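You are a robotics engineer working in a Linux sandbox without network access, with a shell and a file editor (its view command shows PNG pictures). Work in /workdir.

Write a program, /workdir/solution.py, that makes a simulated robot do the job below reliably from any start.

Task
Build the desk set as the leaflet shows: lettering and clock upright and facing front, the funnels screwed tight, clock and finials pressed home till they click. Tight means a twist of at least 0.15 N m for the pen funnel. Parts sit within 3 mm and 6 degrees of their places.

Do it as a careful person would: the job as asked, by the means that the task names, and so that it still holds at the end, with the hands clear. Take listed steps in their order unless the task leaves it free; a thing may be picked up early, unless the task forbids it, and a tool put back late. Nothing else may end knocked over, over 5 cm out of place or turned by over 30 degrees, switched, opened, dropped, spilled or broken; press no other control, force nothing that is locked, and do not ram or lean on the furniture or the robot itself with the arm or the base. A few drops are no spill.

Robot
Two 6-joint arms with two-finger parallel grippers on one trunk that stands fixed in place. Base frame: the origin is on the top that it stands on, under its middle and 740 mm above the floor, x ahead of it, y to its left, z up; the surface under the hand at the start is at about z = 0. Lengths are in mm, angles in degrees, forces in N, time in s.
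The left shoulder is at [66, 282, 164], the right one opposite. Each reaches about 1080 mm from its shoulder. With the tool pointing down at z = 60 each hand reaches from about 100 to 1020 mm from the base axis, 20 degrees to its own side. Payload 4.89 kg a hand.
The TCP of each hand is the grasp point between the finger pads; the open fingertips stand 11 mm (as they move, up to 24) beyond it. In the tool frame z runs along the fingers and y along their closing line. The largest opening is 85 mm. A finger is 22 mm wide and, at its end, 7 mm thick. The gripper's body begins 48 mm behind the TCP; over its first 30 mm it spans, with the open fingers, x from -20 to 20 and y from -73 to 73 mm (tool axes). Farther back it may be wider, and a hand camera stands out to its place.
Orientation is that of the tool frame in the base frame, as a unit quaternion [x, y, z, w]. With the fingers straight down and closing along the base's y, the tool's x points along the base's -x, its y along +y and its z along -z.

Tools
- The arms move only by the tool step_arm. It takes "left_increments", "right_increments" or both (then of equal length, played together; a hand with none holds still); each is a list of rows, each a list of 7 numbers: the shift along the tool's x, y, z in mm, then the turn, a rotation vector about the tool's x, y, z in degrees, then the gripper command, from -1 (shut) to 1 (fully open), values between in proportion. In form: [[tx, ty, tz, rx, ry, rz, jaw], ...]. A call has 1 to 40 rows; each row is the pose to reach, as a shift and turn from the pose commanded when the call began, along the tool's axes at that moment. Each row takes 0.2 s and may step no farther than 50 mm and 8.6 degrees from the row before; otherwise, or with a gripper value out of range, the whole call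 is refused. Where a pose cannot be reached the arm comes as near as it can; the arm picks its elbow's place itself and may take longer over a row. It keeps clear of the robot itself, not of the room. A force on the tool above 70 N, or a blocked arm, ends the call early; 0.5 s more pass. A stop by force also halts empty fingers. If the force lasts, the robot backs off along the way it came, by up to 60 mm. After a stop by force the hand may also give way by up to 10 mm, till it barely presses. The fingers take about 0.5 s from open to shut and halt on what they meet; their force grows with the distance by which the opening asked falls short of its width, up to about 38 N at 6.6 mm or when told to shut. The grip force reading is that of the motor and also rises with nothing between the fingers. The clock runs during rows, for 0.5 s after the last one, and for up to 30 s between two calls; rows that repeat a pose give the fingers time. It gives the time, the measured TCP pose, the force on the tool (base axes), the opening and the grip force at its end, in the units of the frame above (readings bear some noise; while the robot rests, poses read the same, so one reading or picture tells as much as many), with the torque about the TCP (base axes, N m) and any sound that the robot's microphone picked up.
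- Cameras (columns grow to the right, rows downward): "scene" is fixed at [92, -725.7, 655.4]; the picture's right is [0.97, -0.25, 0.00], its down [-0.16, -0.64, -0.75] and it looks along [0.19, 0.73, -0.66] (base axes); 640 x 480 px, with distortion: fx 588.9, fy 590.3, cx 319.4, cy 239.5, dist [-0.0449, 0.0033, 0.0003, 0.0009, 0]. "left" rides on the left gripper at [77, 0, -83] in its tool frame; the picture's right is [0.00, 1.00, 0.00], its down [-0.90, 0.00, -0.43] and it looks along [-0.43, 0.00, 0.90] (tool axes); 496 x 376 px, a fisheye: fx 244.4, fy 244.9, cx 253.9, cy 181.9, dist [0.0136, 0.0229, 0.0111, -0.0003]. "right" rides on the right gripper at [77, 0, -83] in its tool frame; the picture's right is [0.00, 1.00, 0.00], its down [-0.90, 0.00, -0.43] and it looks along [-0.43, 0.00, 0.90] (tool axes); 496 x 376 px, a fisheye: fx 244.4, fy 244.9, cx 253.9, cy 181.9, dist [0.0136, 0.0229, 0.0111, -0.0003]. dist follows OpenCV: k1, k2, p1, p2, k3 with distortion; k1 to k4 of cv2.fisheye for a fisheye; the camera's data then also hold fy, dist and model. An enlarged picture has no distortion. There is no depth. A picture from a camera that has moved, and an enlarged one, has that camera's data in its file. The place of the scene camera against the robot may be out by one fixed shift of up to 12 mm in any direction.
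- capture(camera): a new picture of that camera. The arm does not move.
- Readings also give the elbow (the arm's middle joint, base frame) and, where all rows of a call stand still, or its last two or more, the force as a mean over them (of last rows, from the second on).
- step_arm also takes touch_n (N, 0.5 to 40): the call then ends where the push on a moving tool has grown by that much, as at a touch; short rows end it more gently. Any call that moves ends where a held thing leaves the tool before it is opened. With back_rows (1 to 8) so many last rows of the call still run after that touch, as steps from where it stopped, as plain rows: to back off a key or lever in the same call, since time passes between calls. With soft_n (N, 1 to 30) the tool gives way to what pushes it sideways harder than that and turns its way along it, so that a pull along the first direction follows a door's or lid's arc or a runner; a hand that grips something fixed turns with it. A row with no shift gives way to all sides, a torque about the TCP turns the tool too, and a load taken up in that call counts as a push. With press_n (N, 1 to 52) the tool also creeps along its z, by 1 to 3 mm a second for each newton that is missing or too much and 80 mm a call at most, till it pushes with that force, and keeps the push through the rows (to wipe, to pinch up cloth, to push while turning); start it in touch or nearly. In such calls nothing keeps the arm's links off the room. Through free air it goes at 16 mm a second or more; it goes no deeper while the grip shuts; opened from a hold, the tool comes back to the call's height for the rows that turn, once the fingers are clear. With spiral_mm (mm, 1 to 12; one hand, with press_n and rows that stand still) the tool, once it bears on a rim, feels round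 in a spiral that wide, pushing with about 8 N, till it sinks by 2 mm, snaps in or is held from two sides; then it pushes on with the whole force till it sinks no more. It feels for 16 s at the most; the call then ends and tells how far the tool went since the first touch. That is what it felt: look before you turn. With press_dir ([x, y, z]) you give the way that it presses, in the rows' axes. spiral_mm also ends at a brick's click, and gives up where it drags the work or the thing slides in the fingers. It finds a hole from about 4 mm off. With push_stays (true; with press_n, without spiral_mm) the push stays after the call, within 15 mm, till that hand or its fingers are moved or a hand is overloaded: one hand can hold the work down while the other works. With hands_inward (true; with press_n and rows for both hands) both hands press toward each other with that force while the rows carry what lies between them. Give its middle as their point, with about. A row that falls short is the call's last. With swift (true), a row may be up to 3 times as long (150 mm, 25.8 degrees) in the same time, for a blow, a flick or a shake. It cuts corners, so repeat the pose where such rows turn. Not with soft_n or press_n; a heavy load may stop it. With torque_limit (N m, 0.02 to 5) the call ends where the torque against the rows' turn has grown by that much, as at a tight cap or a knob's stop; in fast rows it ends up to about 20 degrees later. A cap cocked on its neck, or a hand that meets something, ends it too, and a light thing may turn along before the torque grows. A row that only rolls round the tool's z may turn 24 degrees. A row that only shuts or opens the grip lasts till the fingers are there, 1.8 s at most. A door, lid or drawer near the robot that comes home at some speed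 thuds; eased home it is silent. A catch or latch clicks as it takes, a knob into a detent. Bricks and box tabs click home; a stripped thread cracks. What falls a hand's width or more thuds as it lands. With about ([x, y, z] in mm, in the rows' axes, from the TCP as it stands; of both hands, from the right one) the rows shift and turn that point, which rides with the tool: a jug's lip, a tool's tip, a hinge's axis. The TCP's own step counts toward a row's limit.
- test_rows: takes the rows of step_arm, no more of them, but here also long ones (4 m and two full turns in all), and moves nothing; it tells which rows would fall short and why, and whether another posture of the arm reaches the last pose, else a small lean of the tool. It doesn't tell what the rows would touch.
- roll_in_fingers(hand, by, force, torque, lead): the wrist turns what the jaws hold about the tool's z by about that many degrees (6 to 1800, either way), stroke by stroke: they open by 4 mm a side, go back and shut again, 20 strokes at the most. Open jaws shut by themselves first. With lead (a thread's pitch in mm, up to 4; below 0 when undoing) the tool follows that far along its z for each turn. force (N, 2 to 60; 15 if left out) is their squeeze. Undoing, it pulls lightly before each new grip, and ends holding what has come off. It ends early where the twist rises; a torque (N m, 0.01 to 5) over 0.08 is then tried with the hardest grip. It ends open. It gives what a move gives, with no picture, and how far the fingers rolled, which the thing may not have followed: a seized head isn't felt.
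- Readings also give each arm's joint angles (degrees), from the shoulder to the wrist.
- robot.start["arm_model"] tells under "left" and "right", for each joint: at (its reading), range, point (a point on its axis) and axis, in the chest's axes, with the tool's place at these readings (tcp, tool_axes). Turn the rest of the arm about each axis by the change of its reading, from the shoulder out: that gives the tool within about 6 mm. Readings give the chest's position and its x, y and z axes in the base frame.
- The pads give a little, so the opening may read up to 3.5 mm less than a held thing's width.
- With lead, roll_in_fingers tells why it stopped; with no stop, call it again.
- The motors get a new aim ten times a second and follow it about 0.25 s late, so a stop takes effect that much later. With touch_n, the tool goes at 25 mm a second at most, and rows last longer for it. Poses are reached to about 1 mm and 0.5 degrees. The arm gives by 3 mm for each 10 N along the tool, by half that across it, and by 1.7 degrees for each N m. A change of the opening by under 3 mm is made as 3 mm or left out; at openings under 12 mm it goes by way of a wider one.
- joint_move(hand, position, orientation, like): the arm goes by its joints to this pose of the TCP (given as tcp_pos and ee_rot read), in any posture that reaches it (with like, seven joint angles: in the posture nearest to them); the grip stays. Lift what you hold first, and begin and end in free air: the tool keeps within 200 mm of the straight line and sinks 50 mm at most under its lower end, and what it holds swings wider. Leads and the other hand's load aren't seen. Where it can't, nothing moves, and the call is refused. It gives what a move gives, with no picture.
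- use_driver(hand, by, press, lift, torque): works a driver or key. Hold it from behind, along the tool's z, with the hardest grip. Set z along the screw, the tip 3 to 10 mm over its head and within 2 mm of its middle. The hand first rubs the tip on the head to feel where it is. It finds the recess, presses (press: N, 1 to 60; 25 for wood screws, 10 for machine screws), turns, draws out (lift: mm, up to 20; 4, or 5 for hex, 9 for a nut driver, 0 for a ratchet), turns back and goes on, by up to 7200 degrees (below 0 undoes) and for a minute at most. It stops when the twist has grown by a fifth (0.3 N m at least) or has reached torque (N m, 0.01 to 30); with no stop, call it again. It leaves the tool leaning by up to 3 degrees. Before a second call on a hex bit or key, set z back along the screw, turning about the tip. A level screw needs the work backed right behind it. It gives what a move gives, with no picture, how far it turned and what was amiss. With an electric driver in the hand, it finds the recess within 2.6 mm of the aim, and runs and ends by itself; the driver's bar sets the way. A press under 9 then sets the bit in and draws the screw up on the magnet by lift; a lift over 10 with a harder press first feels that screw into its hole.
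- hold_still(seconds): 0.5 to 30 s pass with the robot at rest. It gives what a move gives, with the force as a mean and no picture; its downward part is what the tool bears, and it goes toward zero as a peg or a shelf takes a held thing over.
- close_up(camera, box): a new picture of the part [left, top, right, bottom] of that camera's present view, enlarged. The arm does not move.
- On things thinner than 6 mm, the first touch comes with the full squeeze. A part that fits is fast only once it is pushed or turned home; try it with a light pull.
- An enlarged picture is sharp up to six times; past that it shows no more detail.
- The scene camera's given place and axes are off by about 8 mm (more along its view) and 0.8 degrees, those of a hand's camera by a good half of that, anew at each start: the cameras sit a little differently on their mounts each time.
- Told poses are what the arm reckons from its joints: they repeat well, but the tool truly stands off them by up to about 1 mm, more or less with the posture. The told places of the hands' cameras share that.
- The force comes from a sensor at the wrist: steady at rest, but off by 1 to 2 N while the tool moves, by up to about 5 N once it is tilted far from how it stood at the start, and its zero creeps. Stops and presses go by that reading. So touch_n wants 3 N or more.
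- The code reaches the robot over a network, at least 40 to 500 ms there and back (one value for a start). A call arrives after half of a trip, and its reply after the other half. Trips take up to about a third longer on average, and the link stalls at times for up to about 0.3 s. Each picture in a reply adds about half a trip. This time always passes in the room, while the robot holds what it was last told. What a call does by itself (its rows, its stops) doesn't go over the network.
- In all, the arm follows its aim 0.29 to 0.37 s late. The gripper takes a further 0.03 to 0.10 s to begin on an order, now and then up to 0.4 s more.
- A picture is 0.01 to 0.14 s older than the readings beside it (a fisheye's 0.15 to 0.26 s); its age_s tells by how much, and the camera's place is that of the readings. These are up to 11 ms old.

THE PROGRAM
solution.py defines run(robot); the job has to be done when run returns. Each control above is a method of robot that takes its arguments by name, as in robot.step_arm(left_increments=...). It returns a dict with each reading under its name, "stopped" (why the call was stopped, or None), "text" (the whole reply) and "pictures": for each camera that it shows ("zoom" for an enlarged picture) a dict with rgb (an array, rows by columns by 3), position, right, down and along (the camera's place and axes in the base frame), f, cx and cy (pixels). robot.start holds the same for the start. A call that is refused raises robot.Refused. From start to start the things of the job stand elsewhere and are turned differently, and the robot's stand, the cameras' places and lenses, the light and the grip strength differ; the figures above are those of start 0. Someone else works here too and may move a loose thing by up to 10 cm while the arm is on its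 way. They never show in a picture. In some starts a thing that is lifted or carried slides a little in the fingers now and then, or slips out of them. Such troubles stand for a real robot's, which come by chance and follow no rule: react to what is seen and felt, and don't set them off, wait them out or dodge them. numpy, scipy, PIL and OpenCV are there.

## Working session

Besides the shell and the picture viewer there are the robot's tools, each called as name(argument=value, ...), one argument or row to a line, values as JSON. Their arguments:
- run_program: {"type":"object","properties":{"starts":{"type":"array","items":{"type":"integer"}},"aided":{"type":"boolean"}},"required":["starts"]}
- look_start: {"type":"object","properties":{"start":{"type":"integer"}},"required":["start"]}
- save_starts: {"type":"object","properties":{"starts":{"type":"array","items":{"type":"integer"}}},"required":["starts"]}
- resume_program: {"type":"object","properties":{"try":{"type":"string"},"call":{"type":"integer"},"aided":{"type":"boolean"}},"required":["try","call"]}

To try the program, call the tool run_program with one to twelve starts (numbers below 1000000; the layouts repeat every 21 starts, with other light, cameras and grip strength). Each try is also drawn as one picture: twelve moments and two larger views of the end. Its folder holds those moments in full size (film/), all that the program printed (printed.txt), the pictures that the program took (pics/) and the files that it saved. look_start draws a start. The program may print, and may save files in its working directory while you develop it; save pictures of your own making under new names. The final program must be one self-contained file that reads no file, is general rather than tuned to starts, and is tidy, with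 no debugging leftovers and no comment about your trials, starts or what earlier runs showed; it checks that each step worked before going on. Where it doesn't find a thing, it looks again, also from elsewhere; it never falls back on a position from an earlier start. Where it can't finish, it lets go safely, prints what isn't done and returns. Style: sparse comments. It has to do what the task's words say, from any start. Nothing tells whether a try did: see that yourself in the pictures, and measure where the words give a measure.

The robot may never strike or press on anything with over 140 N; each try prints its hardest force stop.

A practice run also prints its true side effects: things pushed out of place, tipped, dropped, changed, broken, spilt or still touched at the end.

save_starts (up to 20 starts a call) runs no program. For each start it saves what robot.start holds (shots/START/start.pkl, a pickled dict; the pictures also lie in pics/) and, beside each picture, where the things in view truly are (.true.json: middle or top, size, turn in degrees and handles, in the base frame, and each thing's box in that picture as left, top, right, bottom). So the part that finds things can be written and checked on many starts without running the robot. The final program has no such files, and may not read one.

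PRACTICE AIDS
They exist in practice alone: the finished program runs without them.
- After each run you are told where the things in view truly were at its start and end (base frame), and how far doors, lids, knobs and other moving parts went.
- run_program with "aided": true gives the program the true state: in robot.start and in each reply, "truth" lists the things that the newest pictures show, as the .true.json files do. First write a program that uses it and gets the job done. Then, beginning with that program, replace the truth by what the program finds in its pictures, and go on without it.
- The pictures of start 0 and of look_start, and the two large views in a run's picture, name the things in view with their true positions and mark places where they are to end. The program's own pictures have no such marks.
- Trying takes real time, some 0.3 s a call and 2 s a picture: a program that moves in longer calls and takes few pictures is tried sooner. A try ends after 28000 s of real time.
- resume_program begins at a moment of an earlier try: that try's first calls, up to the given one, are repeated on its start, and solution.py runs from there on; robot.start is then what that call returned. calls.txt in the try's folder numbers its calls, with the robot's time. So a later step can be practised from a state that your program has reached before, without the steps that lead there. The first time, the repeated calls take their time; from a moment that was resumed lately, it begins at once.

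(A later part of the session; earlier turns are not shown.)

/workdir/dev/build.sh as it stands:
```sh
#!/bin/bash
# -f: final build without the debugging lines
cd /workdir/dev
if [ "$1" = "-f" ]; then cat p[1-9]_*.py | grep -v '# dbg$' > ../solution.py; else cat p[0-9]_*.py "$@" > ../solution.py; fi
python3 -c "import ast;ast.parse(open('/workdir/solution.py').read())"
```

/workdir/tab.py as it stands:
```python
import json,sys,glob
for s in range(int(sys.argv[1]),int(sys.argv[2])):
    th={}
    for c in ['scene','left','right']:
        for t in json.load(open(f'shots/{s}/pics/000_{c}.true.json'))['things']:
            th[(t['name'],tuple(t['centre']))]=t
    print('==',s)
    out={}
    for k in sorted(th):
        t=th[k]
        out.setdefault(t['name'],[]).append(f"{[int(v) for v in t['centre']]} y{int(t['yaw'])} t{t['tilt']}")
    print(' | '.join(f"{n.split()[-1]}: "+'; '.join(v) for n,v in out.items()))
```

```bash
cd /workdir && sed -n 1,330p dev/p7_work.py
```

```text
# ---------------------------------------------------------------- looking round

SURVEY = [((440, 260, 340), 0), ((330, 40, 340), 0), ((190, 150, 340), 10)]
WIDER_SURVEY = [((480, 440, 380), 0), ((470, 60, 380), -10), ((300, 300, 360), 15), ((210, 40, 380), 25)]
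TILES = [(20, 15, 220, 215), (153, 15, 353, 215), (285, 15, 485, 215)]
FINE = (3, 2, 1.2, 0.8, 0.6)


def extent(thing, margin, T=None):
    return apply(thing.T if T is None else T, cuboid(thing.kind.low - margin, thing.kind.high + margin))


def tour(cell, stops):
    views = []
    for hand, side in zip(cell.hands, (1, -1)):
        taken = []
        for (x, y, z), tilt in stops:
            try:
                cell.travel(hand, shift(x, side * y, z) @ turn(Y, tilt) @ DOWN, None if hand.held else OPEN)
            except Trouble:
                continue
            taken += [snap(hand, box=box) for box in TILES]
        if hand.white is None and taken:
            hand.white = table_colour(taken)
        views += taken
    return views


def vantage(cell, hand, point, tool, aside, rise=60):
    """Takes the hand, turned as near to this tool pose as it can be, to see the point from so far aside of straight on."""
    options = sorted(itertools.product((0, 35, 80, 130), (0, 25, -25, 55, -55, 90, -90, 135, -135, 180), (0, 20, -20)),
                     key=lambda o: o[0] + abs(o[1]) + 6 * abs(o[2]))
    poses = np.array([frame(point) @ turn(Z, yaw) @ frame(R=tool[:3, :3]) @ turn(Y, lean) @ shift(aside - 77, 0, -rise - more)
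                      for more, yaw, lean in options])
    width, load = (hand.held.width, hand.held.beads()) if hand.held else (OPEN, None)
    slack = cell.space(hand).slack(poses, width, load)
    for pose in poses[slack > 6][:3]:
        try:
            return cell.travel(hand, pose, None if hand.held else OPEN)
        except Trouble:
            continue
    raise Trouble(f'the {hand.name} hand finds no place to look from')


def calibrate_lenses(cell):
    middle, area = apply(cell.base.T, (0, 0, TOP)), plate(0, 2, TOP, 64, 50)
    for hand in cell.hands:
        facing = np.degrees(np.arctan2(*(middle - hand.arm.foot * hand.arm.mirror)[1::-1]))
        views, space = [], cell.space(hand)
        shots = [(-130, 0, 0), (-45, 0, 60), (45, 0, -60), (130, 0, 0), (0, 20, 0), (0, -15, 0),
                 (-85, 0, 0), (85, 0, 0), (0, 0, 0), (-40, -20, 0), (40, -20, 0), (180, 0, 0), (180, 20, 0)]
        for k, (yaw, tilt, side) in enumerate(shots):
            R = turn(Z, facing + yaw) @ turn(Y, tilt) @ DOWN
            ray = apply(R, (-0.15, side / 250, 1))
            pose = moved(R, middle + ray * 260 / ray[2] - apply(R, LENS[:3, 3]))
            if len(views) < 6 and space.slack(pose, OPEN) > 0:
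                try:
                    cell.travel(hand, pose, OPEN)
                except Trouble:
                    continue
                views.append(snap(hand, apply(cell.base.T, area)))
        cell.base.T = calibrate(hand, cell.base, views)
        hand.calibrated = True
        log('lens', hand.name, len(views), untwist(inv(LENS) @ hand.lens), cell.base.T[:3, 3], yaw_of(cell.base.T))  # dbg


def move_base(cell, T):
    for thing in cell.things:
        if thing.seat is cell.base:
            thing.T = T @ inv(cell.base.T) @ thing.T
    cell.base.T = T


def survey(cell, steps):
    """Finds the base, the stands and every part that is neither fitted nor held."""
    views = []
    for stops in SURVEY, WIDER_SURVEY:
        views += tour(cell, stops)
        T = find_base(views, cell.base)
        if T is None:
            continue
        cell.base = cell.base or Thing(BASE, T)
        move_base(cell, T)
        if not all(hand.calibrated for hand in cell.hands):
            cell.things = [cell.base]
            calibrate_lenses(cell)
        held = [hand.held.thing for hand in cell.hands if hand.held]
        things = [cell.base, *held, *[place.thing for place in steps if place.thing]]
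        wanted = without([place.kind for place in steps], things)
        for thing in find_stands(views, cell.things):
            if thing.kind.fixture or thing.kind in wanted:
                things.append(thing)
                wanted = without(wanted, [thing])
        leaflet = find_leaflet(views, cell.base) or next((t for t in cell.things if t.kind is LEAFLET), None)
        things += [leaflet] if leaflet else []
        parts = find_parts(wanted, views, things, cell.mirages)
        cell.things, cell.fixed = things + parts, [] if leaflet else UNSEEN[1:]
        orient_board(cell.things)
        log('found', [(t.kind.name, *t.middle.round().astype(int).tolist()) for t in cell.things if t.seat is not cell.base], 'missing', [k.name for k in without(wanted, parts)])  # dbg
        if leaflet and not without(wanted, parts):
            return
    if not cell.base:
        raise Lost('the base is nowhere to be seen')


def without(kinds, things):
    """The kinds, less one for each of the things."""
    return list((Counter(kinds) - Counter(thing.kind for thing in things)).elements())


def leeway(thing, settled):
    if thing.sunk > thing.T[2, 3]:
        lean = 3 if thing.kind is PEN else 0.7
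        return 2, 2, 0.4, lean, lean, 2
    return (2, 2, 0.4, 0.2, 0.2, 4) if settled else (3, 3, 2, 6, 6, 10)


def identify(thing, views, things):
    """Turns a part of symmetrical outline so that its marks match the views; returns whether that is certain."""
    thing.oriented = True
    if thing.kind is CLOCK:
        def red(T):
            spots = [(v, v.project(apply(T, [(0, 13, 17), (-1, 15.5, 17), (1, 15.5, 17)]))) for v in views if v.shows(thing.middle)]
            return max(cv2.remap(v.mask(RED), np.float32(uv[None]), None, cv2.INTER_LINEAR).mean() for v, uv in spots)

        thing.T = max((thing.T @ turn(Z, a) for a in range(0, 360, 3)), key=red)
        return red(thing.T) > 120
    if len(thing.kind.twins) < 2:
        return True
    if thing.kind is PILLAR:
        poses = [fit(Thing(PILLAR, thing.T, thing.sunk), [v], (1, 1, 0.1, 0.1, 0.1, 1), things, FINE)[0] for v in views]
        scores = [3 * sum(notch_seen(T @ twin, v) for T, v in zip(poses, views)) for twin in PILLAR.twins]
    else:
        scores = [marks_seen(thing, thing.T @ twin, views, things) for twin in thing.kind.twins]
    log('  marks', np.round(scores, 2))  # dbg
    thing.T = thing.T @ thing.kind.twins[int(np.argmax(scores))]
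    second, best = sorted(scores)[-2:]
    return best - second > 1.0


def examine(cell, hand, thing, tool):
    """Looks closely at a loose part and corrects its pose; returns the views."""
    kind, others = thing.kind, [t for t in cell.things if t is not thing]
    top = np.r_[thing.middle[:2], extent(thing, 0)[:, 2].max()]
    yaw = yaw_of(thing.T) + 90 if kind is SIGN else np.degrees(np.arctan2(-tool[0, 1], tool[1, 1]))
    views = []

    def look(turned, aside):
        vantage(cell, hand, top, turn(Z, yaw + turned) @ DOWN, aside)
        views.append(snap(hand, extent(thing, 12)))
        keep(views[-1], f'{kind.name}', [thing])  # dbg

    def worth(guess):
        guess.T, share = fit(guess, views, np.array(leeway(guess, False)) * (2, 2, 1, 1, 1, 1), others, (7, 5) + FINE)
        return share * (1 if kind is SIGN else min(1, 0.3 + agreement(guess, views))), guess

    look(0, 0)
    look(0, 77)
    guesses = [worth(Thing(kind, thing.T, thing.sunk))]
    if thing.sunk < 0 and (guesses[0][0] < 0.7 or kind is not CASE and abs(thing.T[2, 2]) < 0.95):
        found = sorted(candidates(kind, views, others), key=lambda c: -c[0])[:3]
        guesses += [worth(guess) for _, guess in found if np.linalg.norm(guess.middle - thing.middle) < 25]
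    score, guess = max(guesses, key=lambda g: g[0])
    log('  examined', kind.name, hand.name, [round(g[0], 2) for g in guesses], guess.middle - thing.middle)  # dbg
    if score < 0.4:
        cell.mirages.append(thing)
        raise Lost(f'the {kind.name} is not where it was')
    thing.T = guess.T
    for turned in (180, 90, 270, None):
        if identify(thing, views, others) or turned is None or kind is PILLAR and abs(thing.T[2, 2]) < 0.5:
            break
        look(turned, 100)
    thing.settled = thing.sunk < 0 and settle(thing, others)
    thing.T, share = fit(thing, views, leeway(thing, thing.settled), others, FINE)
    log('  at', thing.middle, 'axis', thing.T[:3, 2], 'yaw %.1f' % yaw_of(thing.T), 'share %.2f' % share, thing.settled)  # dbg
    return views


# ---------------------------------------------------------------- taking and putting

CLICK, PITCH, TIGHT = 'snap', 1.0, 0.25


def feel(hand, goal, touch=6.0, pace=2.0, fast=0.0):
    """Goes straight to the goal, the first mm of it faster, and stops at a touch; returns how much of the way is left."""
    way = goal[:3, 3] - hand.T[:3, 3]
    fast = np.clip(fast, 0, np.linalg.norm(way) - pace)
    middle = moved(goal, unit(way) * fast - way)
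    why = hand.play((line(hand.T, middle, 5.0, 2) if fast > 0 else []) + line(middle, goal, pace, 2), touch_n=touch)
    left = (goal[:3, 3] - hand.T[:3, 3]) @ unit(way)
    log('  feel', why, 'left %.2f' % left, 'off', untwist(inv(goal) @ hand.T), 'F', hand.read('force'), hand.sounds)  # dbg
    return left


def let_go(hand, width, back=RETREAT):
    if hand.held:
        thing = hand.held.thing
        thing.T, thing.holder, hand.held = hand.T @ hand.held.pose, None, None
    hand.jaws(min(width, OPEN))
    hand.move(hand.T @ shift(z=-back), step=15)


def between_fingers(kind, grip):
    """How far the part reaches into the gripper, from the fingertips."""
    points = apply(inv(grip.tool), kind.points)
    return tip(grip.width) - min(points[np.abs(points[:, 0]) < 30, 2], default=0)


def take(cell, move, thing, views):
    hand, grip, kind = move.hand, move.grip, thing.kind
    inside = between_fingers(kind, grip)
    back = max(inside + 15, 40)
    cell.tried.append((hand, grip))
    cell.travel(hand, thing.T @ grip.tool @ shift(z=-back), grip.width + move.spare, [thing.T @ grip.tool])
    views = views + [snap(hand, extent(thing, 6))]
    keep(views[-1], f'{kind.name} pre', [thing])  # dbg
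    if fit(thing, views[-1:], leeway(thing, thing.settled), cell.things, FINE)[1] < (0.2 if kind is SIGN else 0.35):
        raise Lost(f'the {kind.name} has moved')
    before = thing.T  # dbg
    thing.T, share = fit(thing, views, leeway(thing, thing.settled), cell.things, FINE)
    log('  pre-grasp', untwist(inv(before) @ thing.T), 'share %.2f' % share)  # dbg
    goal = thing.T @ grip.tool
    hand.move(goal @ shift(z=-inside - 4), step=15)
    if feel(hand, goal, fast=inside - 2) > 1.5:
        hand.move(goal @ shift(z=-back), step=15)
        raise Trouble(f'a finger met something at the {kind.name}')
    width = hand.jaws(0)
    log('  width', width, hand.read('grasp_force'), 'F', hand.read('force'))  # dbg
    pose = squared(inv(hand.T) @ thing.T, grip)
    closed = max(grip.width - 4.5, EMPTY) < width < grip.width + 2.5
    if not closed or hand.move(moved(hand.T, way_out(thing)), step=5, touch_n=9) or hand.width < EMPTY:
        log('  not taken', hand.reply['stopped'], hand.width)  # dbg
        let_go(hand, grip.width + move.spare, back)
        raise Trouble(f'the {kind.name} did not come with the fingers')
    hand.held, thing.holder = Load(thing, pose, grip.width), hand
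    thing.sunk, thing.seat = -50.0, None


def squared(pose, grip):
    """The part's pose in the hand once the pads have centred it and turned it parallel to them."""
    error = untwist(pose @ grip.tool)
    return twist(error * [1, 0, 1, 0, 1, 0]) @ inv(grip.tool)


def check_load(hand, view):
    """Corrects the pose of the held part, which may have slid."""
    load, kind = hand.held, hand.held.thing.kind
    thing, axes = load.thing, view.tool[:3, :3]
    thing.T = view.tool @ load.pose
    spread = (0.4, 0.2, 3, 0.5, 3, 0.5)
    T, share = fit(thing, [view], spread, (), FINE, axes)
    if share < 0.6:
        T, share = max((T, share), fit(thing, [view], np.array(spread) * 3, (), WIDE + FINE, axes), key=lambda f: f[1])
    log('  load', np.r_[axes.T @ (apply(T, kind.middle) - thing.middle), rotvec(inv(view.tool) @ T @ inv(load.pose))], 'share %.2f' % share, hand.width)  # dbg
    load.unsure = share < 0.3
    if load.unsure:
        raise Trouble(f'the {kind.name} is not held as it should be')
    slid = np.linalg.norm(apply(T, kind.points) - apply(thing.T, kind.points), axis=1).max()
    thing.T, load.pose = T, inv(view.tool) @ T
    if slid > 5:
        raise Trouble(f'the {kind.name} slid in the fingers')


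def lay_down(cell, move, thing):
    hand = move.hand
    goal = move.rest @ inv(hand.held.pose)
    cell.travel(hand, moved(goal, STANDOFF * Z), None, [goal])
    view = snap(hand, np.vstack([extent(thing, 8, hand.T @ hand.held.pose), extent(thing, 0, move.rest)]))
    check_load(hand, view)
    keep(view, f'{thing.kind.name} lay', [thing])  # dbg
    goal = move.rest @ inv(hand.held.pose)
    hand.move(moved(goal, 8 * Z), step=10)
    left = feel(hand, moved(goal, -0.6 * Z), 4.0)
    let_go(hand, move.grip.width + RELEASE)
    thing.T = moved(thing.T, Z * (move.rest[2, 3] - thing.T[2, 3]))


def refit_base(cell, views):
    T, share = fit(cell.base, views, (2, 2, 0.4, 0.05, 0.05, 0.7), cell.things, (5,) + FINE)
    log('  base', untwist(inv(cell.base.T) @ T), 'share %.2f' % share)  # dbg
    move_base(cell, upright(T[:3, 3], yaw_of(T)))
    return share


def refit_seat(cell, place, views):
    """Corrects the pose of the base and of the parts that the next one goes into."""
    shares = [refit_base(cell, views)]
    for host in place.hosts:
        host.thing.T = cell.base.T @ host.pose
        host.thing.T, share = fit(host.thing, views, (0.3, 0.3, 0.2, 1, 1, 1), cell.things, FINE)
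        log('  host', untwist(inv(cell.base.T @ host.pose) @ host.thing.T), 'share %.2f' % share)  # dbg
        shares.append(share)
    if max(shares[1:] or shares) < 0.35:
        raise Lost(f'the seat of the {place.kind.name} is not where it was')


def bring(cell, move, thing, place):
    """Carries the part to just before its place and measures both; returns the tool pose that seats it, and the way in."""
    hand, way = move.hand, cell.base.T[:3, :3] @ place.way

    def seated():
        return place.goal(cell.base) @ move.spin @ inv(hand.held.pose)

    mouth = place.goal(cell.base)[:3, 3] - place.depth * way
    area = mouth + cuboid(*np.outer((-1, 1), (thing.kind.radius * 0.6 + 14,) * 2 + (12,)))
    area = np.vstack([area] + [extent(host.thing, 3) for host in place.hosts])
    bottom = apply(hand.held.pose, thing.kind.points)[:, 2].max()
    vantage(cell, hand, mouth, seated(), 5, bottom + 35)
    views = [snap(hand, area)]
    keep(views[-1], f'{thing.kind.name} seat', cell.things)  # dbg
    refit_seat(cell, place, views)
    cell.travel(hand, moved(seated(), -way * place.standoff), None, [seated()])
    views.append(snap(hand, np.vstack([area, extent(thing, 5, hand.T @ hand.held.pose)])))
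    check_load(hand, views[-1])
    refit_seat(cell, place, views)
    keep(views[-1], f'{thing.kind.name} near', cell.things)  # dbg
    return seated(), way, views


def short_of(hand, goal, way):
    return (goal[:3, 3] - hand.T[:3, 3]) @ way


def approach(hand, place, goal, way):
    """Brings the part to 2 mm before its mouth; returns the push that the sensor reads there in free air."""
    for gap in (6, 2):
        why = hand.move(moved(goal, -way * (place.depth + gap)), step=8)
        log('  above', untwist(inv(moved(goal, -way * (place.depth + gap))) @ hand.T))  # dbg
```

```bash
cd /workdir && sed -n 331,640p dev/p7_work.py
```

```text
        if why:
            raise Trouble(f'the hand was stopped before the seat: {why}')
    return -hand.read('force') @ way


def push(hand, way, newtons, rows=8, **options):
    return hand.play([hand.T] * rows, press_n=float(max(newtons, 1)), press_dir=(way @ hand.T[:3, :3]).tolist(), **options)


def slide_in(hand, place, goal, way, catch=0.0):
    """Lets the part slide under a light push that gives way sideways, till it is so near its seat or stuck."""
    tare, before, searched = approach(hand, place, goal, way), np.inf, False
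    while (left := short_of(hand, goal, way)) > catch + 1.5:
        if left < before - 1:
            why = push(hand, way, tare + 9, int(7 + left / 3), soft_n=1)
        elif left > max(place.depth - 1.5, catch + 2) and not searched:
            why, searched = push(hand, way, tare + 9, spiral_mm=3), True
        else:
            break
        before = left
        log('  slid', why, searched, 'short %.2f' % short_of(hand, goal, way), untwist(inv(goal) @ hand.T), 'F', hand.read('force'), hand.sounds)  # dbg
    if left > catch + 3:
        raise Trouble(f'the {place.kind.name} does not go in')
    return tare


def together(cell, shifts):
    """Shifts both hands at once, slowly."""
    n, rows = int(max(map(np.linalg.norm, shifts.values())) / 0.6) + 1, {}
    for hand, v in shifts.items():
        rows.update(hand.rows([moved(hand.T, v * min(k / n, 1)) for k in range(1, n + 3)], hand.asked))
    reply = cell.robot.step_arm(**rows)
    for hand in shifts:
        hand.note(reply)


def press_clock(cell, hand, place, goal, way):
    """The other hand backs the case while this one presses the clock till it clicks."""
    helper = cell.other(hand)
    backings = props(cell, hand, place.hosts[0].thing, [goal])[0]
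    prop = next((pose for _, pose in backings[:6] if cell.drive(helper, moved(pose, 3 * way + 30 * Z), 0)), None)
    if prop is None or helper.move(moved(prop, 3 * way), step=6, touch_n=5):
        raise Trouble('the other hand does not get behind the clock case')
    tare = approach(hand, place, goal, way)
    hand.play(line(hand.T, moved(goal, -0.5 * way), 1.0), soft_n=1, touch_n=8)
    helper.move(moved(prop, -3 * way), step=0.8, touch_n=4)
    strokes = 0
    while CLICK not in hand.sounds and strokes < 12 and -hand.read('force') @ way < tare + 36:
        together(cell, {hand: 1.5 * way, helper: -1.2 * way})
        strokes += 1
        log('  squeeze', 'short %.2f' % short_of(hand, goal, way), -hand.read('force') @ way - tare, helper.read('force') @ way, hand.sounds)  # dbg
    together(cell, {hand: -1.4 * strokes * way, helper: 1.3 * strokes * way})
    log('  eased', 'short %.2f' % short_of(hand, goal, way), -hand.read('force') @ way - tare, helper.read('force') @ way)  # dbg
    helper.play([moved(helper.T, 4 * way), moved(helper.T, 5 * way + 15 * Z), moved(helper.T, 5 * way + 45 * Z)])
    if CLICK not in hand.sounds:
        raise Trouble('the clock did not click')


def press_finial(hand, place, goal, way):
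    tare = slide_in(hand, place, goal, way, 1.5)
    for newtons in (20, 30, 40):
        if CLICK not in hand.sounds:
            why = push(hand, way, tare + newtons)
            log('  press', newtons, why, untwist(inv(goal) @ hand.T), hand.read('force'), hand.sounds)  # dbg
    if CLICK not in hand.sounds:
        raise Trouble('the finial did not click')


def screw_funnel(hand, place, goal, way):
    slide_in(hand, place, goal, way, 5)
    grasp = hand.width

    def roll(by, **options):
        why = hand.note(hand.robot.roll_in_fingers(hand=hand.name, by=by, force=30, lead=np.sign(by) * PITCH, **options))
        log('  roll', why, untwist(inv(goal) @ hand.T), hand.width)  # dbg
        return why or ''

    why = next(filter(None, (roll(1800, torque=TIGHT) for _ in range(4))), '')
    if 'twist' not in why or short_of(hand, goal, way) > 3:
        any(roll(-1800) or hand.width < grasp + 2 for _ in range(3))
        hand.jaws(0)
        raise Trouble('the funnel did not come tight on its seat')


def slot_sign(cell, hand, place, views):
    """The slots have no lead-in, so one lower corner goes in after the other, each lined up by eye."""
    side = np.sign(hand.held.pose[0, 0])
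    area = np.vstack([extent(host.thing, 2) for host in place.hosts])

    def mouths():
        return place.goal(cell.base) @ shift(z=place.depth)

    def aim(lean, reach, height, aside=0.0, yaw=0.0):
        first_corner = shift(side * reach, aside, height) @ turn(Z, -side * yaw) @ turn(Y, side * lean)
        return mouths() @ first_corner @ shift(-side * 42.5) @ inv(hand.held.pose)

    for end, lean, reach, height in (side, 9.5, 41, 2), (-side, 5, 42.9, -5.4):
        for aside in (0, 0, 0.5, -0.5, 1, -1, 1.5, -1.5):
            for _ in range(4):
                goal = aim(lean, reach, height, *((aside, 0) if end == side else (0, aside / 1.48)))
                hand.play([moved(goal, 3 * Z), moved(goal, 1.5 * Z), goal])
                view = snap(hand, np.vstack([area, extent(hand.held.thing, 3, hand.T @ hand.held.pose)]))
                check_load(hand, view)
                refit_seat(cell, place, views + [view])
                keep(view, 'sign corner', cell.things)  # dbg
                corner = apply(inv(mouths()) @ hand.T @ hand.held.pose, (end * 42.5, 0, 0))
                log('  corner', end, aside, corner)  # dbg
                if abs(corner[1] - aside) < 0.2:
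                    break
            why = hand.move(moved(hand.T, -(corner[2] + 3.5) * Z), step=0.6, touch_n=3)
            log('  dip', why, apply(inv(mouths()) @ hand.T @ hand.held.pose, (end * 42.5, 0, 0)), hand.read('force'), hand.read('wrist_torque'))  # dbg
            if not why:
                break
        else:
            raise Trouble('the sign does not find its slots')
        if end == side:
            hand.move(aim(lean, reach + 0.5, -5.4))
    hand.move(aim(0, 42.5, -12), step=3)
    why = hand.play(line(hand.T, aim(0, 42.5, -place.depth), 2.0), soft_n=1, touch_n=6)
    log('  down', why, untwist(inv(aim(0, 42.5, -place.depth)) @ hand.T), hand.read('force'))  # dbg


def seen_in_place(cell, place, view):
    thing, goal = place.thing, place.goal(cell.base)
    lean = 4 if thing.kind is PEN else 1.5
    thing.T = goal
    T, share = fit(thing, [view], (0.5, 0.5, 1.5, lean, lean, 2), cell.things, (5,) + FINE if thing.kind is PEN else FINE)
    off = untwist(inv(goal @ frame(thing.pivot)) @ T @ frame(thing.pivot))
    log('  verify', thing.kind.name, off, 'share %.2f' % share)  # dbg
    fine = share > 0.4 and np.linalg.norm(off[:3]) < 2.8 and np.linalg.norm(off[3:]) < (8 if thing.kind is PEN else 5)
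    thing.T = T if fine else goal
    return fine


def verify(cell, hand, place, view):
    """Makes sure, with further looks if need be, that the part sits in its place; if not, it counts as loose again."""
    thing = place.thing
    for turned in (90, 20, 160, None):
        keep(view, f'{thing.kind.name} done', cell.things)  # dbg
        if seen_in_place(cell, place, view):
            return
        if turned:
            vantage(cell, hand, thing.middle, cell.base.T @ turn(Z, turned) @ DOWN, 110, 70)
            view = snap(hand, extent(thing, 30))
            refit_base(cell, [view])
    place.thing = thing.seat = None
    raise Lost(f'the {thing.kind.name} is not in its place')


def inspect(cell, steps):
    """Looks over the whole set."""
    hand = cell.hands[int(cell.base.T[1, 3] < 0)]
    vantage(cell, hand, apply(cell.base.T, (0, 0, 50)), cell.base.T @ turn(Z, 90) @ DOWN, 90, 190)
    view = snap(hand, np.vstack([extent(place.thing, 5) for place in steps]))
    refit_base(cell, [view])
    for place in steps:
        verify(cell, hand, place, view)


def fit_part(cell, move, thing, place):
    hand, kind = move.hand, thing.kind
    goal, way, views = bring(cell, move, thing, place)
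    hand.sounds = ''
    try:
        if kind is SIGN:
            slot_sign(cell, hand, place, views)
        elif kind is CLOCK:
            press_clock(cell, hand, place, goal, way)
        else:
            {FINIAL: press_finial, FUNNEL: screw_funnel}.get(kind, slide_in)(hand, place, goal, way)
    except Trouble:
        if hand.move(moved(hand.T, -way * (place.standoff - short_of(hand, goal, way))), step=5, touch_n=9):
            let_go(hand, move.grip.width + RELEASE)
            raise Lost(f'the {kind.name} is stuck')
        raise
    let_go(hand, move.grip.width + RELEASE, max(RETREAT, between_fingers(kind, move.grip) * (kind is PEN) + 8))
    thing.sunk, thing.seat, place.thing = place.sunk, cell.base, thing
    verify(cell, hand, place, snap(hand, extent(thing, 10)))


def choose(cell, place):
    """Picks the handiest loose part for the place and looks at it; returns it, the move and the views."""
    loose = [t for t in cell.things if t.kind is place.kind and t.seat is not cell.base]
    if not loose:
        raise Lost(f'no {place.kind.name} is to be seen')
    (_, move), thing = min(((plan(cell, t, place), t) for t in loose), key=lambda p: p[0][0])
    views = []
    for _ in range(2):
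        hand = move.hand if move else cell.hands[int(thing.middle[1] < 0)]
        if views and views[0].hand is hand:
            break
        views = examine(cell, hand, thing, thing.T @ move.grip.tool if move else DOWN)
        cost, move = plan(cell, thing, place, prefer=hand)
    if not move:
        raise Lost(f'there is no way to take the {thing.kind.name}')
    log(place.kind.name, move.hand.name, 'cost %.0f' % cost, 'tilt %.0f' % angle_between(-move.grip.tool[:3, 2], Z), 'to', 'place' if move.rest is None else move.rest[:3, 3])  # dbg
    return thing, move, views


def put_aside(cell, hand):
    """Lowers whatever the hand holds to a bare spot on the table and lets go."""
    thing = hand.held.thing
    for spot in free_spots(cell, thing):
        R = frame(R=hand.T[:3, :3])
        low = moved(R, spot - Z * min(apply(R @ hand.held.pose, thing.kind.points)[:, 2].min(), -30))
        try:
            cell.travel(hand, moved(low, 50 * Z))
        except Trouble:
            continue
        hand.move(moved(low, -30 * Z), step=4, touch_n=4)
        let_go(hand, hand.width + 16, 50)
        break


def carry(cell, place):
    """One carry of a part, to its place or to where it can be taken better."""
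    hand = next((hand for hand in cell.hands if hand.held), None)
    if hand:
        thing = hand.held.thing
        thing.T = hand.T @ hand.held.pose
        move = None if hand.held.unsure or thing.kind is not place.kind else plan(cell, thing, place)[1]
        if not move:
            put_aside(cell, hand)
            raise Lost(f'the {thing.kind.name} had to be put down')
    else:
        thing, move, views = choose(cell, place)
        take(cell, move, thing, views)
    mark(cell, STEPS, 'held ' + thing.kind.name)  # dbg
    if STOP == thing.kind.name: raise SystemExit  # dbg
    if move.rest is None:
        fit_part(cell, move, thing, place)
    else:
        lay_down(cell, move, thing)
    cell.tried = []


def dropped(cell):
    """Forgets loads that are gone; returns whether there was one."""
    gone = False
    for hand in cell.hands:
        load, hand.held = hand.held, None
        if load and hand.jaws(0) < EMPTY:
            load.thing.holder, gone = None, True
        else:
            hand.held = load
    return gone


def build(cell, steps):
    """Works through the steps, looking round afresh whenever something is amiss; returns whether all is done."""
    unsure, troubles = True, 0
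    if RESUME: unsure = False  # dbg
    for _ in range(CARRIES):
        place = next((place for place in steps if not place.thing), None)
        if SKIP: place = next((place for place in steps if not place.thing and place.kind.name not in SKIP), None) or exit()  # dbg
        try:
            if unsure:
                survey(cell, steps)
            unsure = False
            if not place:
                inspect(cell, steps)
                return True
            mark(cell, steps, place.kind.name)  # dbg
            carry(cell, place)
        except Trouble as trouble:
            print(f'Trying again: {trouble}.')
            troubles += 1
            unsure = dropped(cell) or unsure or isinstance(trouble, Lost)
            if troubles > TROUBLES:
                break
    return False


def run(robot):
    robot = Counted(robot)  # dbg
    cell, steps = Cell(robot), places()
    STEPS[:] = steps  # dbg
    if RESUME: more = restore(cell, steps)  # dbg
    if RESUME and 'experiment' in globals(): return experiment(cell, steps, more)  # dbg
    for hand in cell.hands:
        if RESUME: break  # dbg
        hand.move(moved(hand.T, Z * max(0, 340 - hand.T[2, 3])))
    done = build(cell, steps)
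    for hand in cell.hands:
        try:
            if hand.held:
                put_aside(cell, hand)
            if hand.T[2, 3] < 260:
                any(cell.drive(hand, hand.arm.pose(q)) for q in PARKS)
        except Trouble as trouble:
            print(f'The {hand.name} hand could not withdraw: {trouble}.')
    left = [place.kind.name for place in steps if not place.thing] or ['the last check']
    print('The desk set is built.' if done else f'Not done: {", ".join(left)}.')
```

```bash
cd /workdir && dev/build.sh && python3 tab.py 0 20 | cut -c1-220 | head -70
```

```text
== 0
finial: [143, -198, 25] y-65 t0; [167, -248, 25] y-65 t0 | rosette: [289, -327, 5] y51 t0; [448, -266, 5] y-15 t0 | case: [413, -100, 11] y152 t0 | insert: [382, 77, 9] y121 t0 | pen: [431, 262, 81] y-81 t2; [441, 208, 8
== 1
finial: [209, -261, 19] y-100 t93; [222, -208, 25] y-83 t0 | rosette: [361, -372, 5] y-64 t0; [448, -300, 5] y87 t0 | case: [424, -19, 11] y-155 t0 | insert: [115, 2, 9] y-124 t0 | pen: [358, 179, 81] y-100 t2; [366, 233
== 2
finial: [250, -232, 20] y22 t93; [266, -305, 25] y-83 t0 | rosette: [185, -295, 5] y91 t0; [474, -328, 5] y110 t0 | case: [406, -58, 11] y-40 t0 | insert: [401, 88, 9] y-78 t0 | pen: [312, 60, 81] y-101 t2; [320, 114, 81
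== 3
finial: [244, -263, 25] y-90 t0; [259, -210, 19] y22 t95 | rosette: [265, -367, 5] y14 t0; [448, -121, 5] y38 t0 | case: [271, 67, 11] y5 t0 | insert: [386, 68, 9] y61 t0 | pen: [344, 183, 81] y-98 t2; [350, 237, 81] y-9
== 4
finial: [237, -195, 25] y-88 t0; [239, -251, 25] y-88 t0 | rosette: [477, -343, 5] y139 t0 | case: [431, -72, 11] y176 t0 | insert: [447, 35, 9] y-77 t0 | pen: [371, 260, 81] y-80 t2; [382, 207, 81] y-80 t2 | leaflet: [5
== 5
finial: [170, -328, 25] y-73 t0; [171, -383, 19] y-172 t93 | rosette: [-26, -202, 5] y178 t0; [81, -107, 5] y173 t0 | case: [362, -31, 11] y151 t0 | insert: [182, 301, 9] y-132 t0 | pen: [345, 190, 81] y-85 t2; [351, 136
== 6
finial: [282, -284, 25] y-86 t0; [294, -235, 20] y37 t93 | rosette: [155, -130, 5] y92 t0; [392, -376, 5] y126 t0 | case: [420, -10, 11] y101 t0 | insert: [139, -38, 9] y92 t0 | pen: [401, 274, 81] y-73 t2; [418, 223, 81
== 7
finial: [226, -363, 19] y-172 t93; [231, -291, 25] y-87 t0 | rosette: [115, -100, 5] y110 t0; [153, -367, 5] y-88 t0 | case: [385, -118, 11] y26 t0 | insert: [370, 26, 9] y120 t0 | pen: [255, 218, 81] y-68 t2; [277, 168,
== 8
finial: [286, -364, 19] y-155 t93; [286, -294, 25] y-78 t0 | rosette: [166, -310, 5] y95 t0; [381, -363, 14] y-98 t42 | case: [340, -104, 11] y19 t0 | insert: [438, 31, 9] y10 t0 | pen: [388, 242, 81] y-70 t2; [409, 191,
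== 9
finial: [197, -219, 25] y-103 t0; [210, -164, 25] y-103 t0 | rosette: [128, -51, 5] y174 t0; [406, -114, 5] y-29 t0 | case: [154, 40, 11] y15 t0 | insert: [420, -29, 9] y105 t0 | pen: [340, 287, 81] y-76 t2; [355, 235, 8
== 10
finial: [206, -312, 20] y145 t93; [239, -375, 25] y-77 t0 | rosette: [328, -125, 5] y-180 t0; [478, -356, 5] y166 t0 | case: [411, -191, 11] y80 t0 | insert: [370, 16, 9] y96 t0 | pen: [403, 231, 81] y-74 t2; [419, 180, 
== 11
finial: [293, -315, 25] y-91 t0; [294, -259, 25] y-91 t0 | rosette: [350, -393, 5] y143 t0; [413, -82, 5] y108 t0 | case: [315, -101, 11] y-27 t0 | insert: [398, 17, 9] y108 t0 | pen: [325, 135, 81] y-92 t2; [325, 189, 8
== 12
finial: [185, -296, 19] y-23 t93; [194, -257, 25] y-90 t0 | rosette: [132, -289, 5] y156 t0; [257, -237, 17] y10 t0 | case: [87, -158, 11] y-85 t0 | insert: [370, -395, 9] y66 t0 | pen: [237, 132, 81] y-107 t2; [251, 184
== 13
finial: [234, -205, 25] y-90 t0; [247, -241, 19] y-111 t93 | rosette: [255, -340, 5] y123 t0; [358, -353, 5] y-122 t0 | case: [403, 30, 11] y-21 t0 | pen: [399, 255, 81] y-82 t2; [408, 202, 81] y-82 t2 | leaflet: [625, -
== 14
finial: [283, -350, 25] y-83 t0; [297, -387, 19] y-110 t93 | rosette: [156, -301, 5] y77 t0; [331, -313, 14] y-39 t44 | case: [320, -221, 11] y68 t0 | insert: [358, -76, 9] y-35 t0 | pen: [321, 144, 81] y-79 t2; [333, 91
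== 15
finial: [200, -207, 25] y-90 t0; [200, -151, 25] y-90 t0 | rosette: [51, -158, 5] y80 t0; [356, -277, 5] y33 t0 | case: [348, 9, 11] y-91 t0 | insert: [256, 357, 9] y22 t0 | pen: [340, 209, 81] y-90 t2; [344, 262, 81] y-
== 16
finial: [277, 13, 25] y-94 t0; [287, -44, 19] y147 t93 | rosette: [190, -40, 5] y45 t0; [380, 136, 5] y100 t0 | case: [179, -167, 11] y44 t0 | insert: [531, 470, 9] y164 t0 | pen: [367, 485, 81] y-52 t2; [402, 444, 81] y
== 17
finial: [286, -315, 20] y40 t93; [292, -388, 19] y-99 t93 | rosette: [149, -41, 5] y-52 t0; [405, -99, 5] y163 t0 | case: [413, -207, 11] y-178 t0 | insert: [123, 38, 9] y114 t0 | pen: [390, 83, 81] y-105 t2; [402, 136, 
== 18
finial: [244, -363, 25] y-90 t0; [244, -307, 25] y-90 t0 | rosette: [135, -290, 5] y-134 t0; [377, -470, 5] y142 t0 | case: [404, -63, 11] y-164 t0 | insert: [250, -38, 9] y32 t0 | pen: [421, 53, 81] y-103 t2; [431, 106,
== 19
finial: [199, -315, 19] y58 t93; [203, -271, 25] y-88 t0 | rosette: [410, -367, 5] y9 t0; [412, -445, 5] y137 t0 | case: [404, -175, 11] y-179 t0 | insert: [414, -60, 9] y114 t0 | pen: [284, 24, 81] y-128 t2; [316, 68, 8
```

run_program(
  starts=[0],
)

```text
start 0: the program ran to its end; ended at 819 s after 477 calls; force stops 0; side effects: none; picture: runs/026_start0/film.png
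truly, at the start (base frame, mm): marble base middle [215.0, 11.0, 20.0], turned 1.0 degrees; brass rosette middle [448.0, -266.0, 5.0], turned -15.0 degrees; desk pen middle [431.0, 262.0, 81.0], turned -81.0 degrees; slotted pillar middle [283.0, 240.0, 51.0], turned -81.0 degrees; brass rosette middle [289.0, -327.0, 5.0], turned 51.0 degrees; desk pen middle [441.0, 208.0, 81.0], turned -81.0 degrees; slotted pillar middle [291.0, 185.0, 51.0], turned -171.0 degrees; engraved sign middle [361.0, 224.0, 41.0], turned -81.0 degrees; clock case middle [413.0, -100.0, 11.0], turned 152.0 degrees; pen funnel middle [252.0, -132.0, 23.0], turned 67.0 degrees; ball finial middle [143.0, -198.0, 25.0], turned -65.0 degrees; pen funnel middle [293.0, -189.0, 42.0], turned -65.0 degrees; ball finial middle [167.0, -248.0, 25.0], turned -65.0 degrees; clock insert middle [382.0, 77.0, 9.0], turned 121.0 degrees; desk set leaflet middle [599.0, -136.0, 133.0], turned -90.0 degrees; desk set rack middle [361.0, 224.0, 18.0], turned -81.0 degrees
truly, at the end (base frame, mm): marble base middle [215.0, 11.0, 20.0], turned 1.0 degrees; brass rosette middle [448.0, -266.0, 5.0], turned -15.0 degrees; desk pen middle [431.0, 262.0, 81.0], turned -81.0 degrees; slotted pillar middle [261.0, -22.0, 39.0], turned -179.0 degrees; brass rosette middle [289.0, -327.0, 5.0], turned 51.0 degrees; desk pen middle [441.0, 208.0, 81.0], turned -81.0 degrees; slotted pillar middle [169.0, -24.0, 39.0], turned 1.0 degrees; engraved sign middle [361.0, 224.0, 41.0], turned -81.0 degrees; clock case middle [214.0, 37.0, 56.0], turned 1.0 degrees; pen funnel middle [252.0, -132.0, 23.0], turned 67.0 degrees; ball finial middle [143.0, -198.0, 25.0], turned -65.0 degrees; pen funnel middle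 [293.0, -189.0, 42.0], turned -65.0 degrees; ball finial middle [167.0, -248.0, 25.0], turned -65.0 degrees; clock insert middle [215.0, 25.0, 72.0], turned 1.0 degrees; pen barrel middle [279.0, -469.0, 49.0], turned -90.0 degrees; pen barrel middle [319.0, -469.0, 49.0], turned -90.0 degrees
('pen', 432, 262, 81), ('pen', 442, 209, 81), ('board', 218, -192, 6), ("neighbour's work", 304, -476, 18), ('leaflet', 525, -261, 42), ('rosette', 449, -265, 4), ('finial', 167, -249, 23), ('rosette', 288, -327, 4), ('finial', 143, -197, 24), ('funnel', 293, -188, 42), ('funnel', 252, -132, 23)] missing []
 660 ckpt 377 sign
 682   examined sign left [0.97] [-0.14 -0.53 -0.4 ]
 682   marks [3.93 3.6 ]
 693   marks [5.73 4.43]
 693   at [361.92 224.32  40.52] axis [-0.01  0.    1.  ] yaw -81.2 share 1.00 False
Trying again: there is no way to take the sign.
 719 found [('base', 214, 11, 20), ('rack', 362, 225, 18), ('sign', 362, 225, 41), ('pen', 431, 262, 81), ('pen', 442, 209, 81), ('board', 218, -192, 6), ("neighbour's work", 304, -476, 18), ('leaflet', 525, -261, 42), ('rosette', 449, -265, 4), ('finial', 167, -249, 23), ('rosette', 288, -327, 4), ('finial', 143, -197, 24), ('funnel', 293, -188, 42), ('funnel', 252, -132, 22)] missing []
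 719 ckpt 411 sign
 742   examined sign left [0.99] [ 0.07 -0.6  -0.5 ]
 742   marks [4.71 3.6 ]
 742   at [362.14 224.39  40.23] axis [-0.01 -0.    1.  ] yaw -81.1 share 0.99 False
Trying again: there is no way to take the sign.
 759 found [('base', 214, 11, 20), ('rack', 362, 225, 18), ('sign', 362, 225, 41), ('pen', 432, 262, 81), ('pen', 442, 209, 81), ('board', 218, -192, 6), ("neighbour's work", 304, -476, 18), ('leaflet', 525, -261, 42), ('rosette', 288, -327, 4), ('rosette', 449, -265, 4), ('finial', 167, -249, 24), ('finial', 143, -197, 24), ('funnel', 293, -188, 42), ('funnel', 252, -132, 22)] missing []
 759 ckpt 441 sign
 778   examined sign left [0.98] [-0.11 -0.18 -0.6 ]
 778   marks [4.94 3.6 ]
 778   at [362.   224.5   40.07] axis [-0.01 -0.    1.  ] yaw -81.1 share 0.99 False
Trying again: there is no way to take the sign.
 796 found [('base', 215, 11, 20), ('rack', 362, 225, 18), ('sign', 362, 225, 41), ('pen', 432, 262, 81), ('pen', 442, 209, 81), ('board', 218, -192, 6), ("neighbour's work", 304, -476, 18), ('leaflet', 525, -261, 42), ('rosette', 449, -265, 4), ('finial', 167, -249, 23), ('rosette', 288, -327, 4), ('finial', 143, -197, 24), ('funnel', 293, -188, 42), ('funnel', 252, -132, 23)] missing []
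 796 ckpt 471 sign
 816   examined sign left [0.98] [-0.33 -0.68 -0.38]
 816   marks [4.94 3.6 ]
 816   at [361.98 224.52  40.34] axis [-0. -0.  1.] yaw -81.2 share 0.99 False
Trying again: there is no way to take the sign.
Not done: sign, finial, finial, rosette, rosette, funnel, funnel, pen, pen.
```

```bash
cd /workdir && cut -c1-200 runs/026_start0/printed.txt | head -130
```

```text
  59 lens left 6 [ 0.06 -5.5  -7.   -0.74 -0.02 -0.3 ] [215.2   10.78  -0.82] 0.9046740749659743
  90 lens right 6 [ 0.92 -0.    5.48  0.07  0.05 -0.63] [214.62  11.57   0.22] 0.9632831807968116
  90 found [('base', 215, 12, 20), ('rack', 362, 225, 18), ('sign', 362, 225, 41), ('pillar', 283, 240, 51), ('pillar', 292, 185, 51), ('pen', 431, 262, 81), ('pen', 441, 209, 81), ('board', 218, -192
  90 ckpt 58 clock case
 124   examined clock case left [0.99] [ 0.56  0.56 -0.74]
 124   marks [ 1.49  0.   -1.73  0.  ]
 124   at [ 414.02 -100.      9.41] axis [-0.48 -0.88  0.  ] yaw 151.5 share 0.96 True
 124 clock case left cost 57 tilt 45 to [ 416. -108.    0.]
 128   pre-grasp [-0.26 -0.19 -0.13  0.02 -0.01 -0.01] share 0.95
 133   feel None left -0.41 off [-0.02 -0.4   0.41  0.02 -0.   -0.1 ] F [-2.   0.4  0.7] 
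 135   width 56.0 37.6 F [-1.6 -0.4  1.1]
 137 ckpt 69 held clock case
 143   load [-0.93  0.02  0.03  0.1  -0.01  0.1 ] share 0.90 56.0
 147   feel None left 0.58 off [ 0.71 -0.34 -0.14  0.16 -0.24 -0.05] F [-1.4 -0.3  1.2] 
 150 ckpt 76 clock case
 161   examined clock case right [0.99] [-1.85 -1.66 -0.74]
 161   marks [ 0.   -0.89  0.   -0.83]
 172   marks [-0.61 -0.89 -0.59 -0.83]
 178   marks [-0.59 -0.83 -0.61 -0.89]
 189   marks [-0.59 -0.83 -0.61 -0.89]
 189   at [ 413.45 -108.83   43.92] axis [-0. -0. -1.] yaw 179.6 share 0.99 True
 189 clock case right cost 128 tilt 110 to [ 416. -152.   11.]
 201   pre-grasp [-0.45  0.25 -0.09 -0.04 -0.03 -0.01] share 0.99
 205   feel None left -0.04 off [ 0.83 -0.36  0.03  0.02  0.27 -0.01] F [ 4.5 -0.4 -1.3] 
 207   width 56.0 37.6 F [ 4.5 -0.7 -0.8]
 209 ckpt 98 held clock case
 216   load [-0.99  0.46 -0.52 -0.24  0.09 -0.04] share 0.74 56.0
 220   feel None left 1.03 off [-0.6   0.07 -0.88  0.03 -0.3   0.08] F [0.8 0.3 3.6] 
 223 ckpt 105 clock case
 227   examined clock case right [0.98] [ 0.89  0.36 -0.68]
 227   marks [-1.35  0.    2.53  0.  ]
 227   at [ 416.86 -107.33   10.64] axis [-0. -1.  0.] yaw 180.0 share 0.98 True
 227 clock case right cost 57 tilt 55 to [ 416. -108.    0.]
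 231   pre-grasp [ 0.1  -0.34 -0.21 -0.02  0.01 -0.05] share 0.99
 235   feel None left -0.06 off [-0.32 -0.93  0.05 -0.23 -0.12 -0.17] F [ 2.2 -0.1  0.4] 
 236   width 56.0 37.4 F [1.9 0.  0.3]
 239 ckpt 115 held clock case
 249   load [-0.44  0.35  0.05  0.21 -0.   -0.04] share 0.94 56.0
 252   feel None left 0.01 off [ 0.02  0.42  0.03  0.22  0.21 -0.33] F [ 3.5  0.8 -0.2] 
 256 ckpt 122 clock case
 266   examined clock case right [0.98] [-0.42  0.99 -0.68]
 266   marks [ 1.69  0.   -0.4   0.  ]
 266   at [ 415.94 -106.86   43.55] axis [ 0. -0.  1.] yaw 20.4 share 0.98 True
 266 clock case right cost 4 tilt 0 to place
 268   pre-grasp [ 0.19  0.04 -0.33 -0.   -0.   -0.  ] share 0.98
 272   feel None left -0.05 off [-0.25  0.17  0.04  0.29  0.17  0.47] F [-0.2 -0.2  0.1] 
 273   width 56.0 37.6 F [0.  0.  0.4]
 276 ckpt 133 held clock case
 278   base [ 0.41 -0.03  0.03 -0.01 -0.   -0.04] share 1.00
 280   load [-0.15  0.41  0.15  0.14  0.17  0.17] share 0.69 56.0
 280   base [-0.25  0.36 -0.14 -0.03 -0.    0.01] share 1.00
 282   above [-0.16 -0.04  0.24  0.22  0.02 -0.03]
 283   above [-0.18  0.36 -0.66  0.22  0.02 -0.03]
 286   slid None False short -1.24 [-0.31  0.43  1.24  0.14  0.1   0.46] F [-1.6  0.   8.2] 
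 290   verify clock case [ 0.29  0.19 -1.13 -0.16  0.2  -0.26] share 0.78
 290 ckpt 143 clock
 299   examined clock right [1.0] [0.41 0.25 0.44]
 299   at [381.98  77.98   9.06] axis [0. 0. 1.] yaw 121.1 share 1.00 True
 299 clock right cost 27 tilt 42 to place
 312   pre-grasp [-0.13  0.14  0.11  0.05  0.03 -0.02] share 1.00
 315   feel None left -0.44 off [-0.08  0.02  0.44  0.08 -0.27  0.13] F [-0.9 -2.6 -1.8] 
 317   width 44.4 37.8 F [-0.9 -2.4 -1.8]
 319 ckpt 154 held clock
 326   base [-1.12  0.74 -0.2  -0.02 -0.02 -0.17] share 0.94
 326   host [ 0.69  0.23 -0.04 -0.21  0.13 -0.91] share 0.85
 328   load [-0.38  0.46  0.06  0.28 -0.15  0.04] share 0.86 44.4
 328   base [-0.4   0.37  0.04 -0.01 -0.03 -0.04] share 0.93
 328   host [ 1.63 -0.16  0.58  0.2   0.08 -0.77] share 0.83
 338   above [-0.6  -0.61 -0.83  0.22 -0.06 -0.15]
 339   above [ 0.61  0.82 -0.01 -0.13 -0.18  0.14]
 345   squeeze short 1.53 5.48125804873306 3.275005465366474 
 347   squeeze short 1.13 11.487001548235268 7.364635216475441 
 349   squeeze short 1.03 15.879864766577922 11.886947960460072 
 350     reply heard snap
 350     reply heard snap
 350   squeeze short 0.93 19.83677133397983 15.866770134317578 snap
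 354   eased short 1.23 0.7835245341241743 0.7851613631567174
 358   verify clock [ 0.22  0.12  0.59 -0.19  0.93 -0.21] share 0.91
 358 ckpt 175 pillar
 373   examined pillar right [0.8] [-0.88  0.13  0.07]
 373   marks [0.78 0.12 0.89 5.47]
 373   at [291.44 185.44  50.97] axis [-0.    0.02  1.  ] yaw -171.1 share 0.83 False
 373 pillar right cost 7 tilt 0 to place
 378   pre-grasp [-0.09 -1.08  0.2  -1.13 -0.06 -0.2 ] share 0.92
 382   feel None left -0.20 off [ 0.4   0.19  0.2   0.25 -0.44 -0.34] F [-0.3  0.1  0. ] snap
 384   width 13.9 37.6 F [-0.4 -0.5  0.2]
 386 ckpt 187 held pillar
 394   base [ 1.38 -1.3   0.03  0.    0.    0.22] share 1.00
 396   load [-0.11  0.49  0.24 -0.01 -0.53  0.44] share 0.72 13.9
 396   base [-0.15 -0.    0.18  0.    0.    0.01] share 1.00
 398   above [-0.4   0.12  0.15 -0.24  0.02  0.01]
 399   above [-0.6   0.22 -1.05  0.33  0.25  0.02]
 402   slid None False short -0.25 [-0.33  1.43  0.25 -0.01  0.02  0.02] F [-1.1 -1.6  8.3] 
 406   verify pillar [ 0.37 -0.34 -0.87 -0.05 -0.08  0.32] share 0.79
 406 ckpt 198 pillar
 412   examined pillar right [0.91] [ 0.15  0.79 -0.38]
 412   marks [4.76 0.38 0.67 0.09]
 412   at [282.83 240.33  50.37] axis [-0.    0.03  1.  ] yaw -80.8 share 0.91 False
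 412 pillar right cost 7 tilt 0 to place
 414   pre-grasp [ 0.98 -0.04  0.13  0.02 -1.39 -0.03] share 0.91
 418   feel None left -0.51 off [ 0.16 -0.21  0.51  0.33  0.1  -0.46] F [-0.4  0.3  0. ] 
 419   width 13.9 38.3 F [-0.8  0.4  0.6]
 422 ckpt 208 held pillar
 426   base [ 0.27  0.18 -0.18  0.    0.   -0.01] share 1.00
 428   load [-0.    0.52 -0.23  0.04 -0.32  0.33] share 0.73 13.9
 428   base [ 0.15  0.01  0.06 -0.    0.01 -0.01] share 0.98
 430   above [ 0.03  0.49 -0.45  0.26  0.15 -0.12]
 432   above [ 0.03  0.39 -0.05  0.26  0.15 -0.12]
 434   slid None False short -0.25 [ 1.24 -0.28  0.26  0.14  0.38 -0.12] F [-1.   1.   5.7] 
 438   verify pillar [ 0.3  -0.06 -0.44  0.14 -0.9  -0.2 ] share 0.81
 438 ckpt 219 sign
 448   examined sign left [0.98] [ 0.27 -0.49 -0.67]
 448   marks [4.94 3.6 ]
 448   at [362.16 224.31  39.95] axis [-0.01 -0.    1.  ] yaw -81.2 share 0.99 False
Trying again: there is no way to take the sign.
 465 found [('base', 214, 11, 20), ('rack', 362, 225, 18), ('sign', 362, 225, 41), ('pen', 432, 262, 81), ('pen', 442, 209, 81), ('board', 218, -192, 6), ("neighbour's work", 308, -476, 18), ('leaflet
 465 ckpt 249 sign
 486   examined sign left [0.99] [-0.34 -0.61 -0.73]
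 486   marks [4.79 3.57]
 486   at [362.1  224.36  39.88] axis [-0.01 -0.    1.  ] yaw -81.1 share 0.99 False
Trying again: there is no way to take the sign.
 503 found [('base', 214, 11, 20), ('rack', 362, 225, 18), ('sign', 362, 225, 41), ('pen', 432, 262, 81), ('pen', 442, 209, 81), ('board', 218, -192, 6), ("neighbour's work", 304, -476, 18), ('leaflet
 503 ckpt 279 sign
 525   examined sign left [0.99] [ 0.03 -0.33 -0.68]
 525   marks [4.56 3.6 ]
 536   marks [6.36 4.6 ]
 536   at [361.95 224.43  40.26] axis [-0.02 -0.    1.  ] yaw -81.2 share 1.00 False
Trying again: there is no way to take the sign.
 563 found [('base', 214, 11, 20), ('rack', 362, 225, 18), ('sign', 362, 225, 41), ('pen', 432, 262, 81), ('pen', 442, 209, 81), ('board', 218, -192, 6), ("neighbour's work", 264, -512, 18), ("neighbo
 609 found [('base', 214, 11, 20), ('rack', 362, 225, 18), ('sign', 362, 225, 41), ('pen', 432, 262, 81), ('pen', 442, 209, 81), ('board', 218, -192, 6), ("neighbour's work", 320, -484, 18), ('leaflet
```

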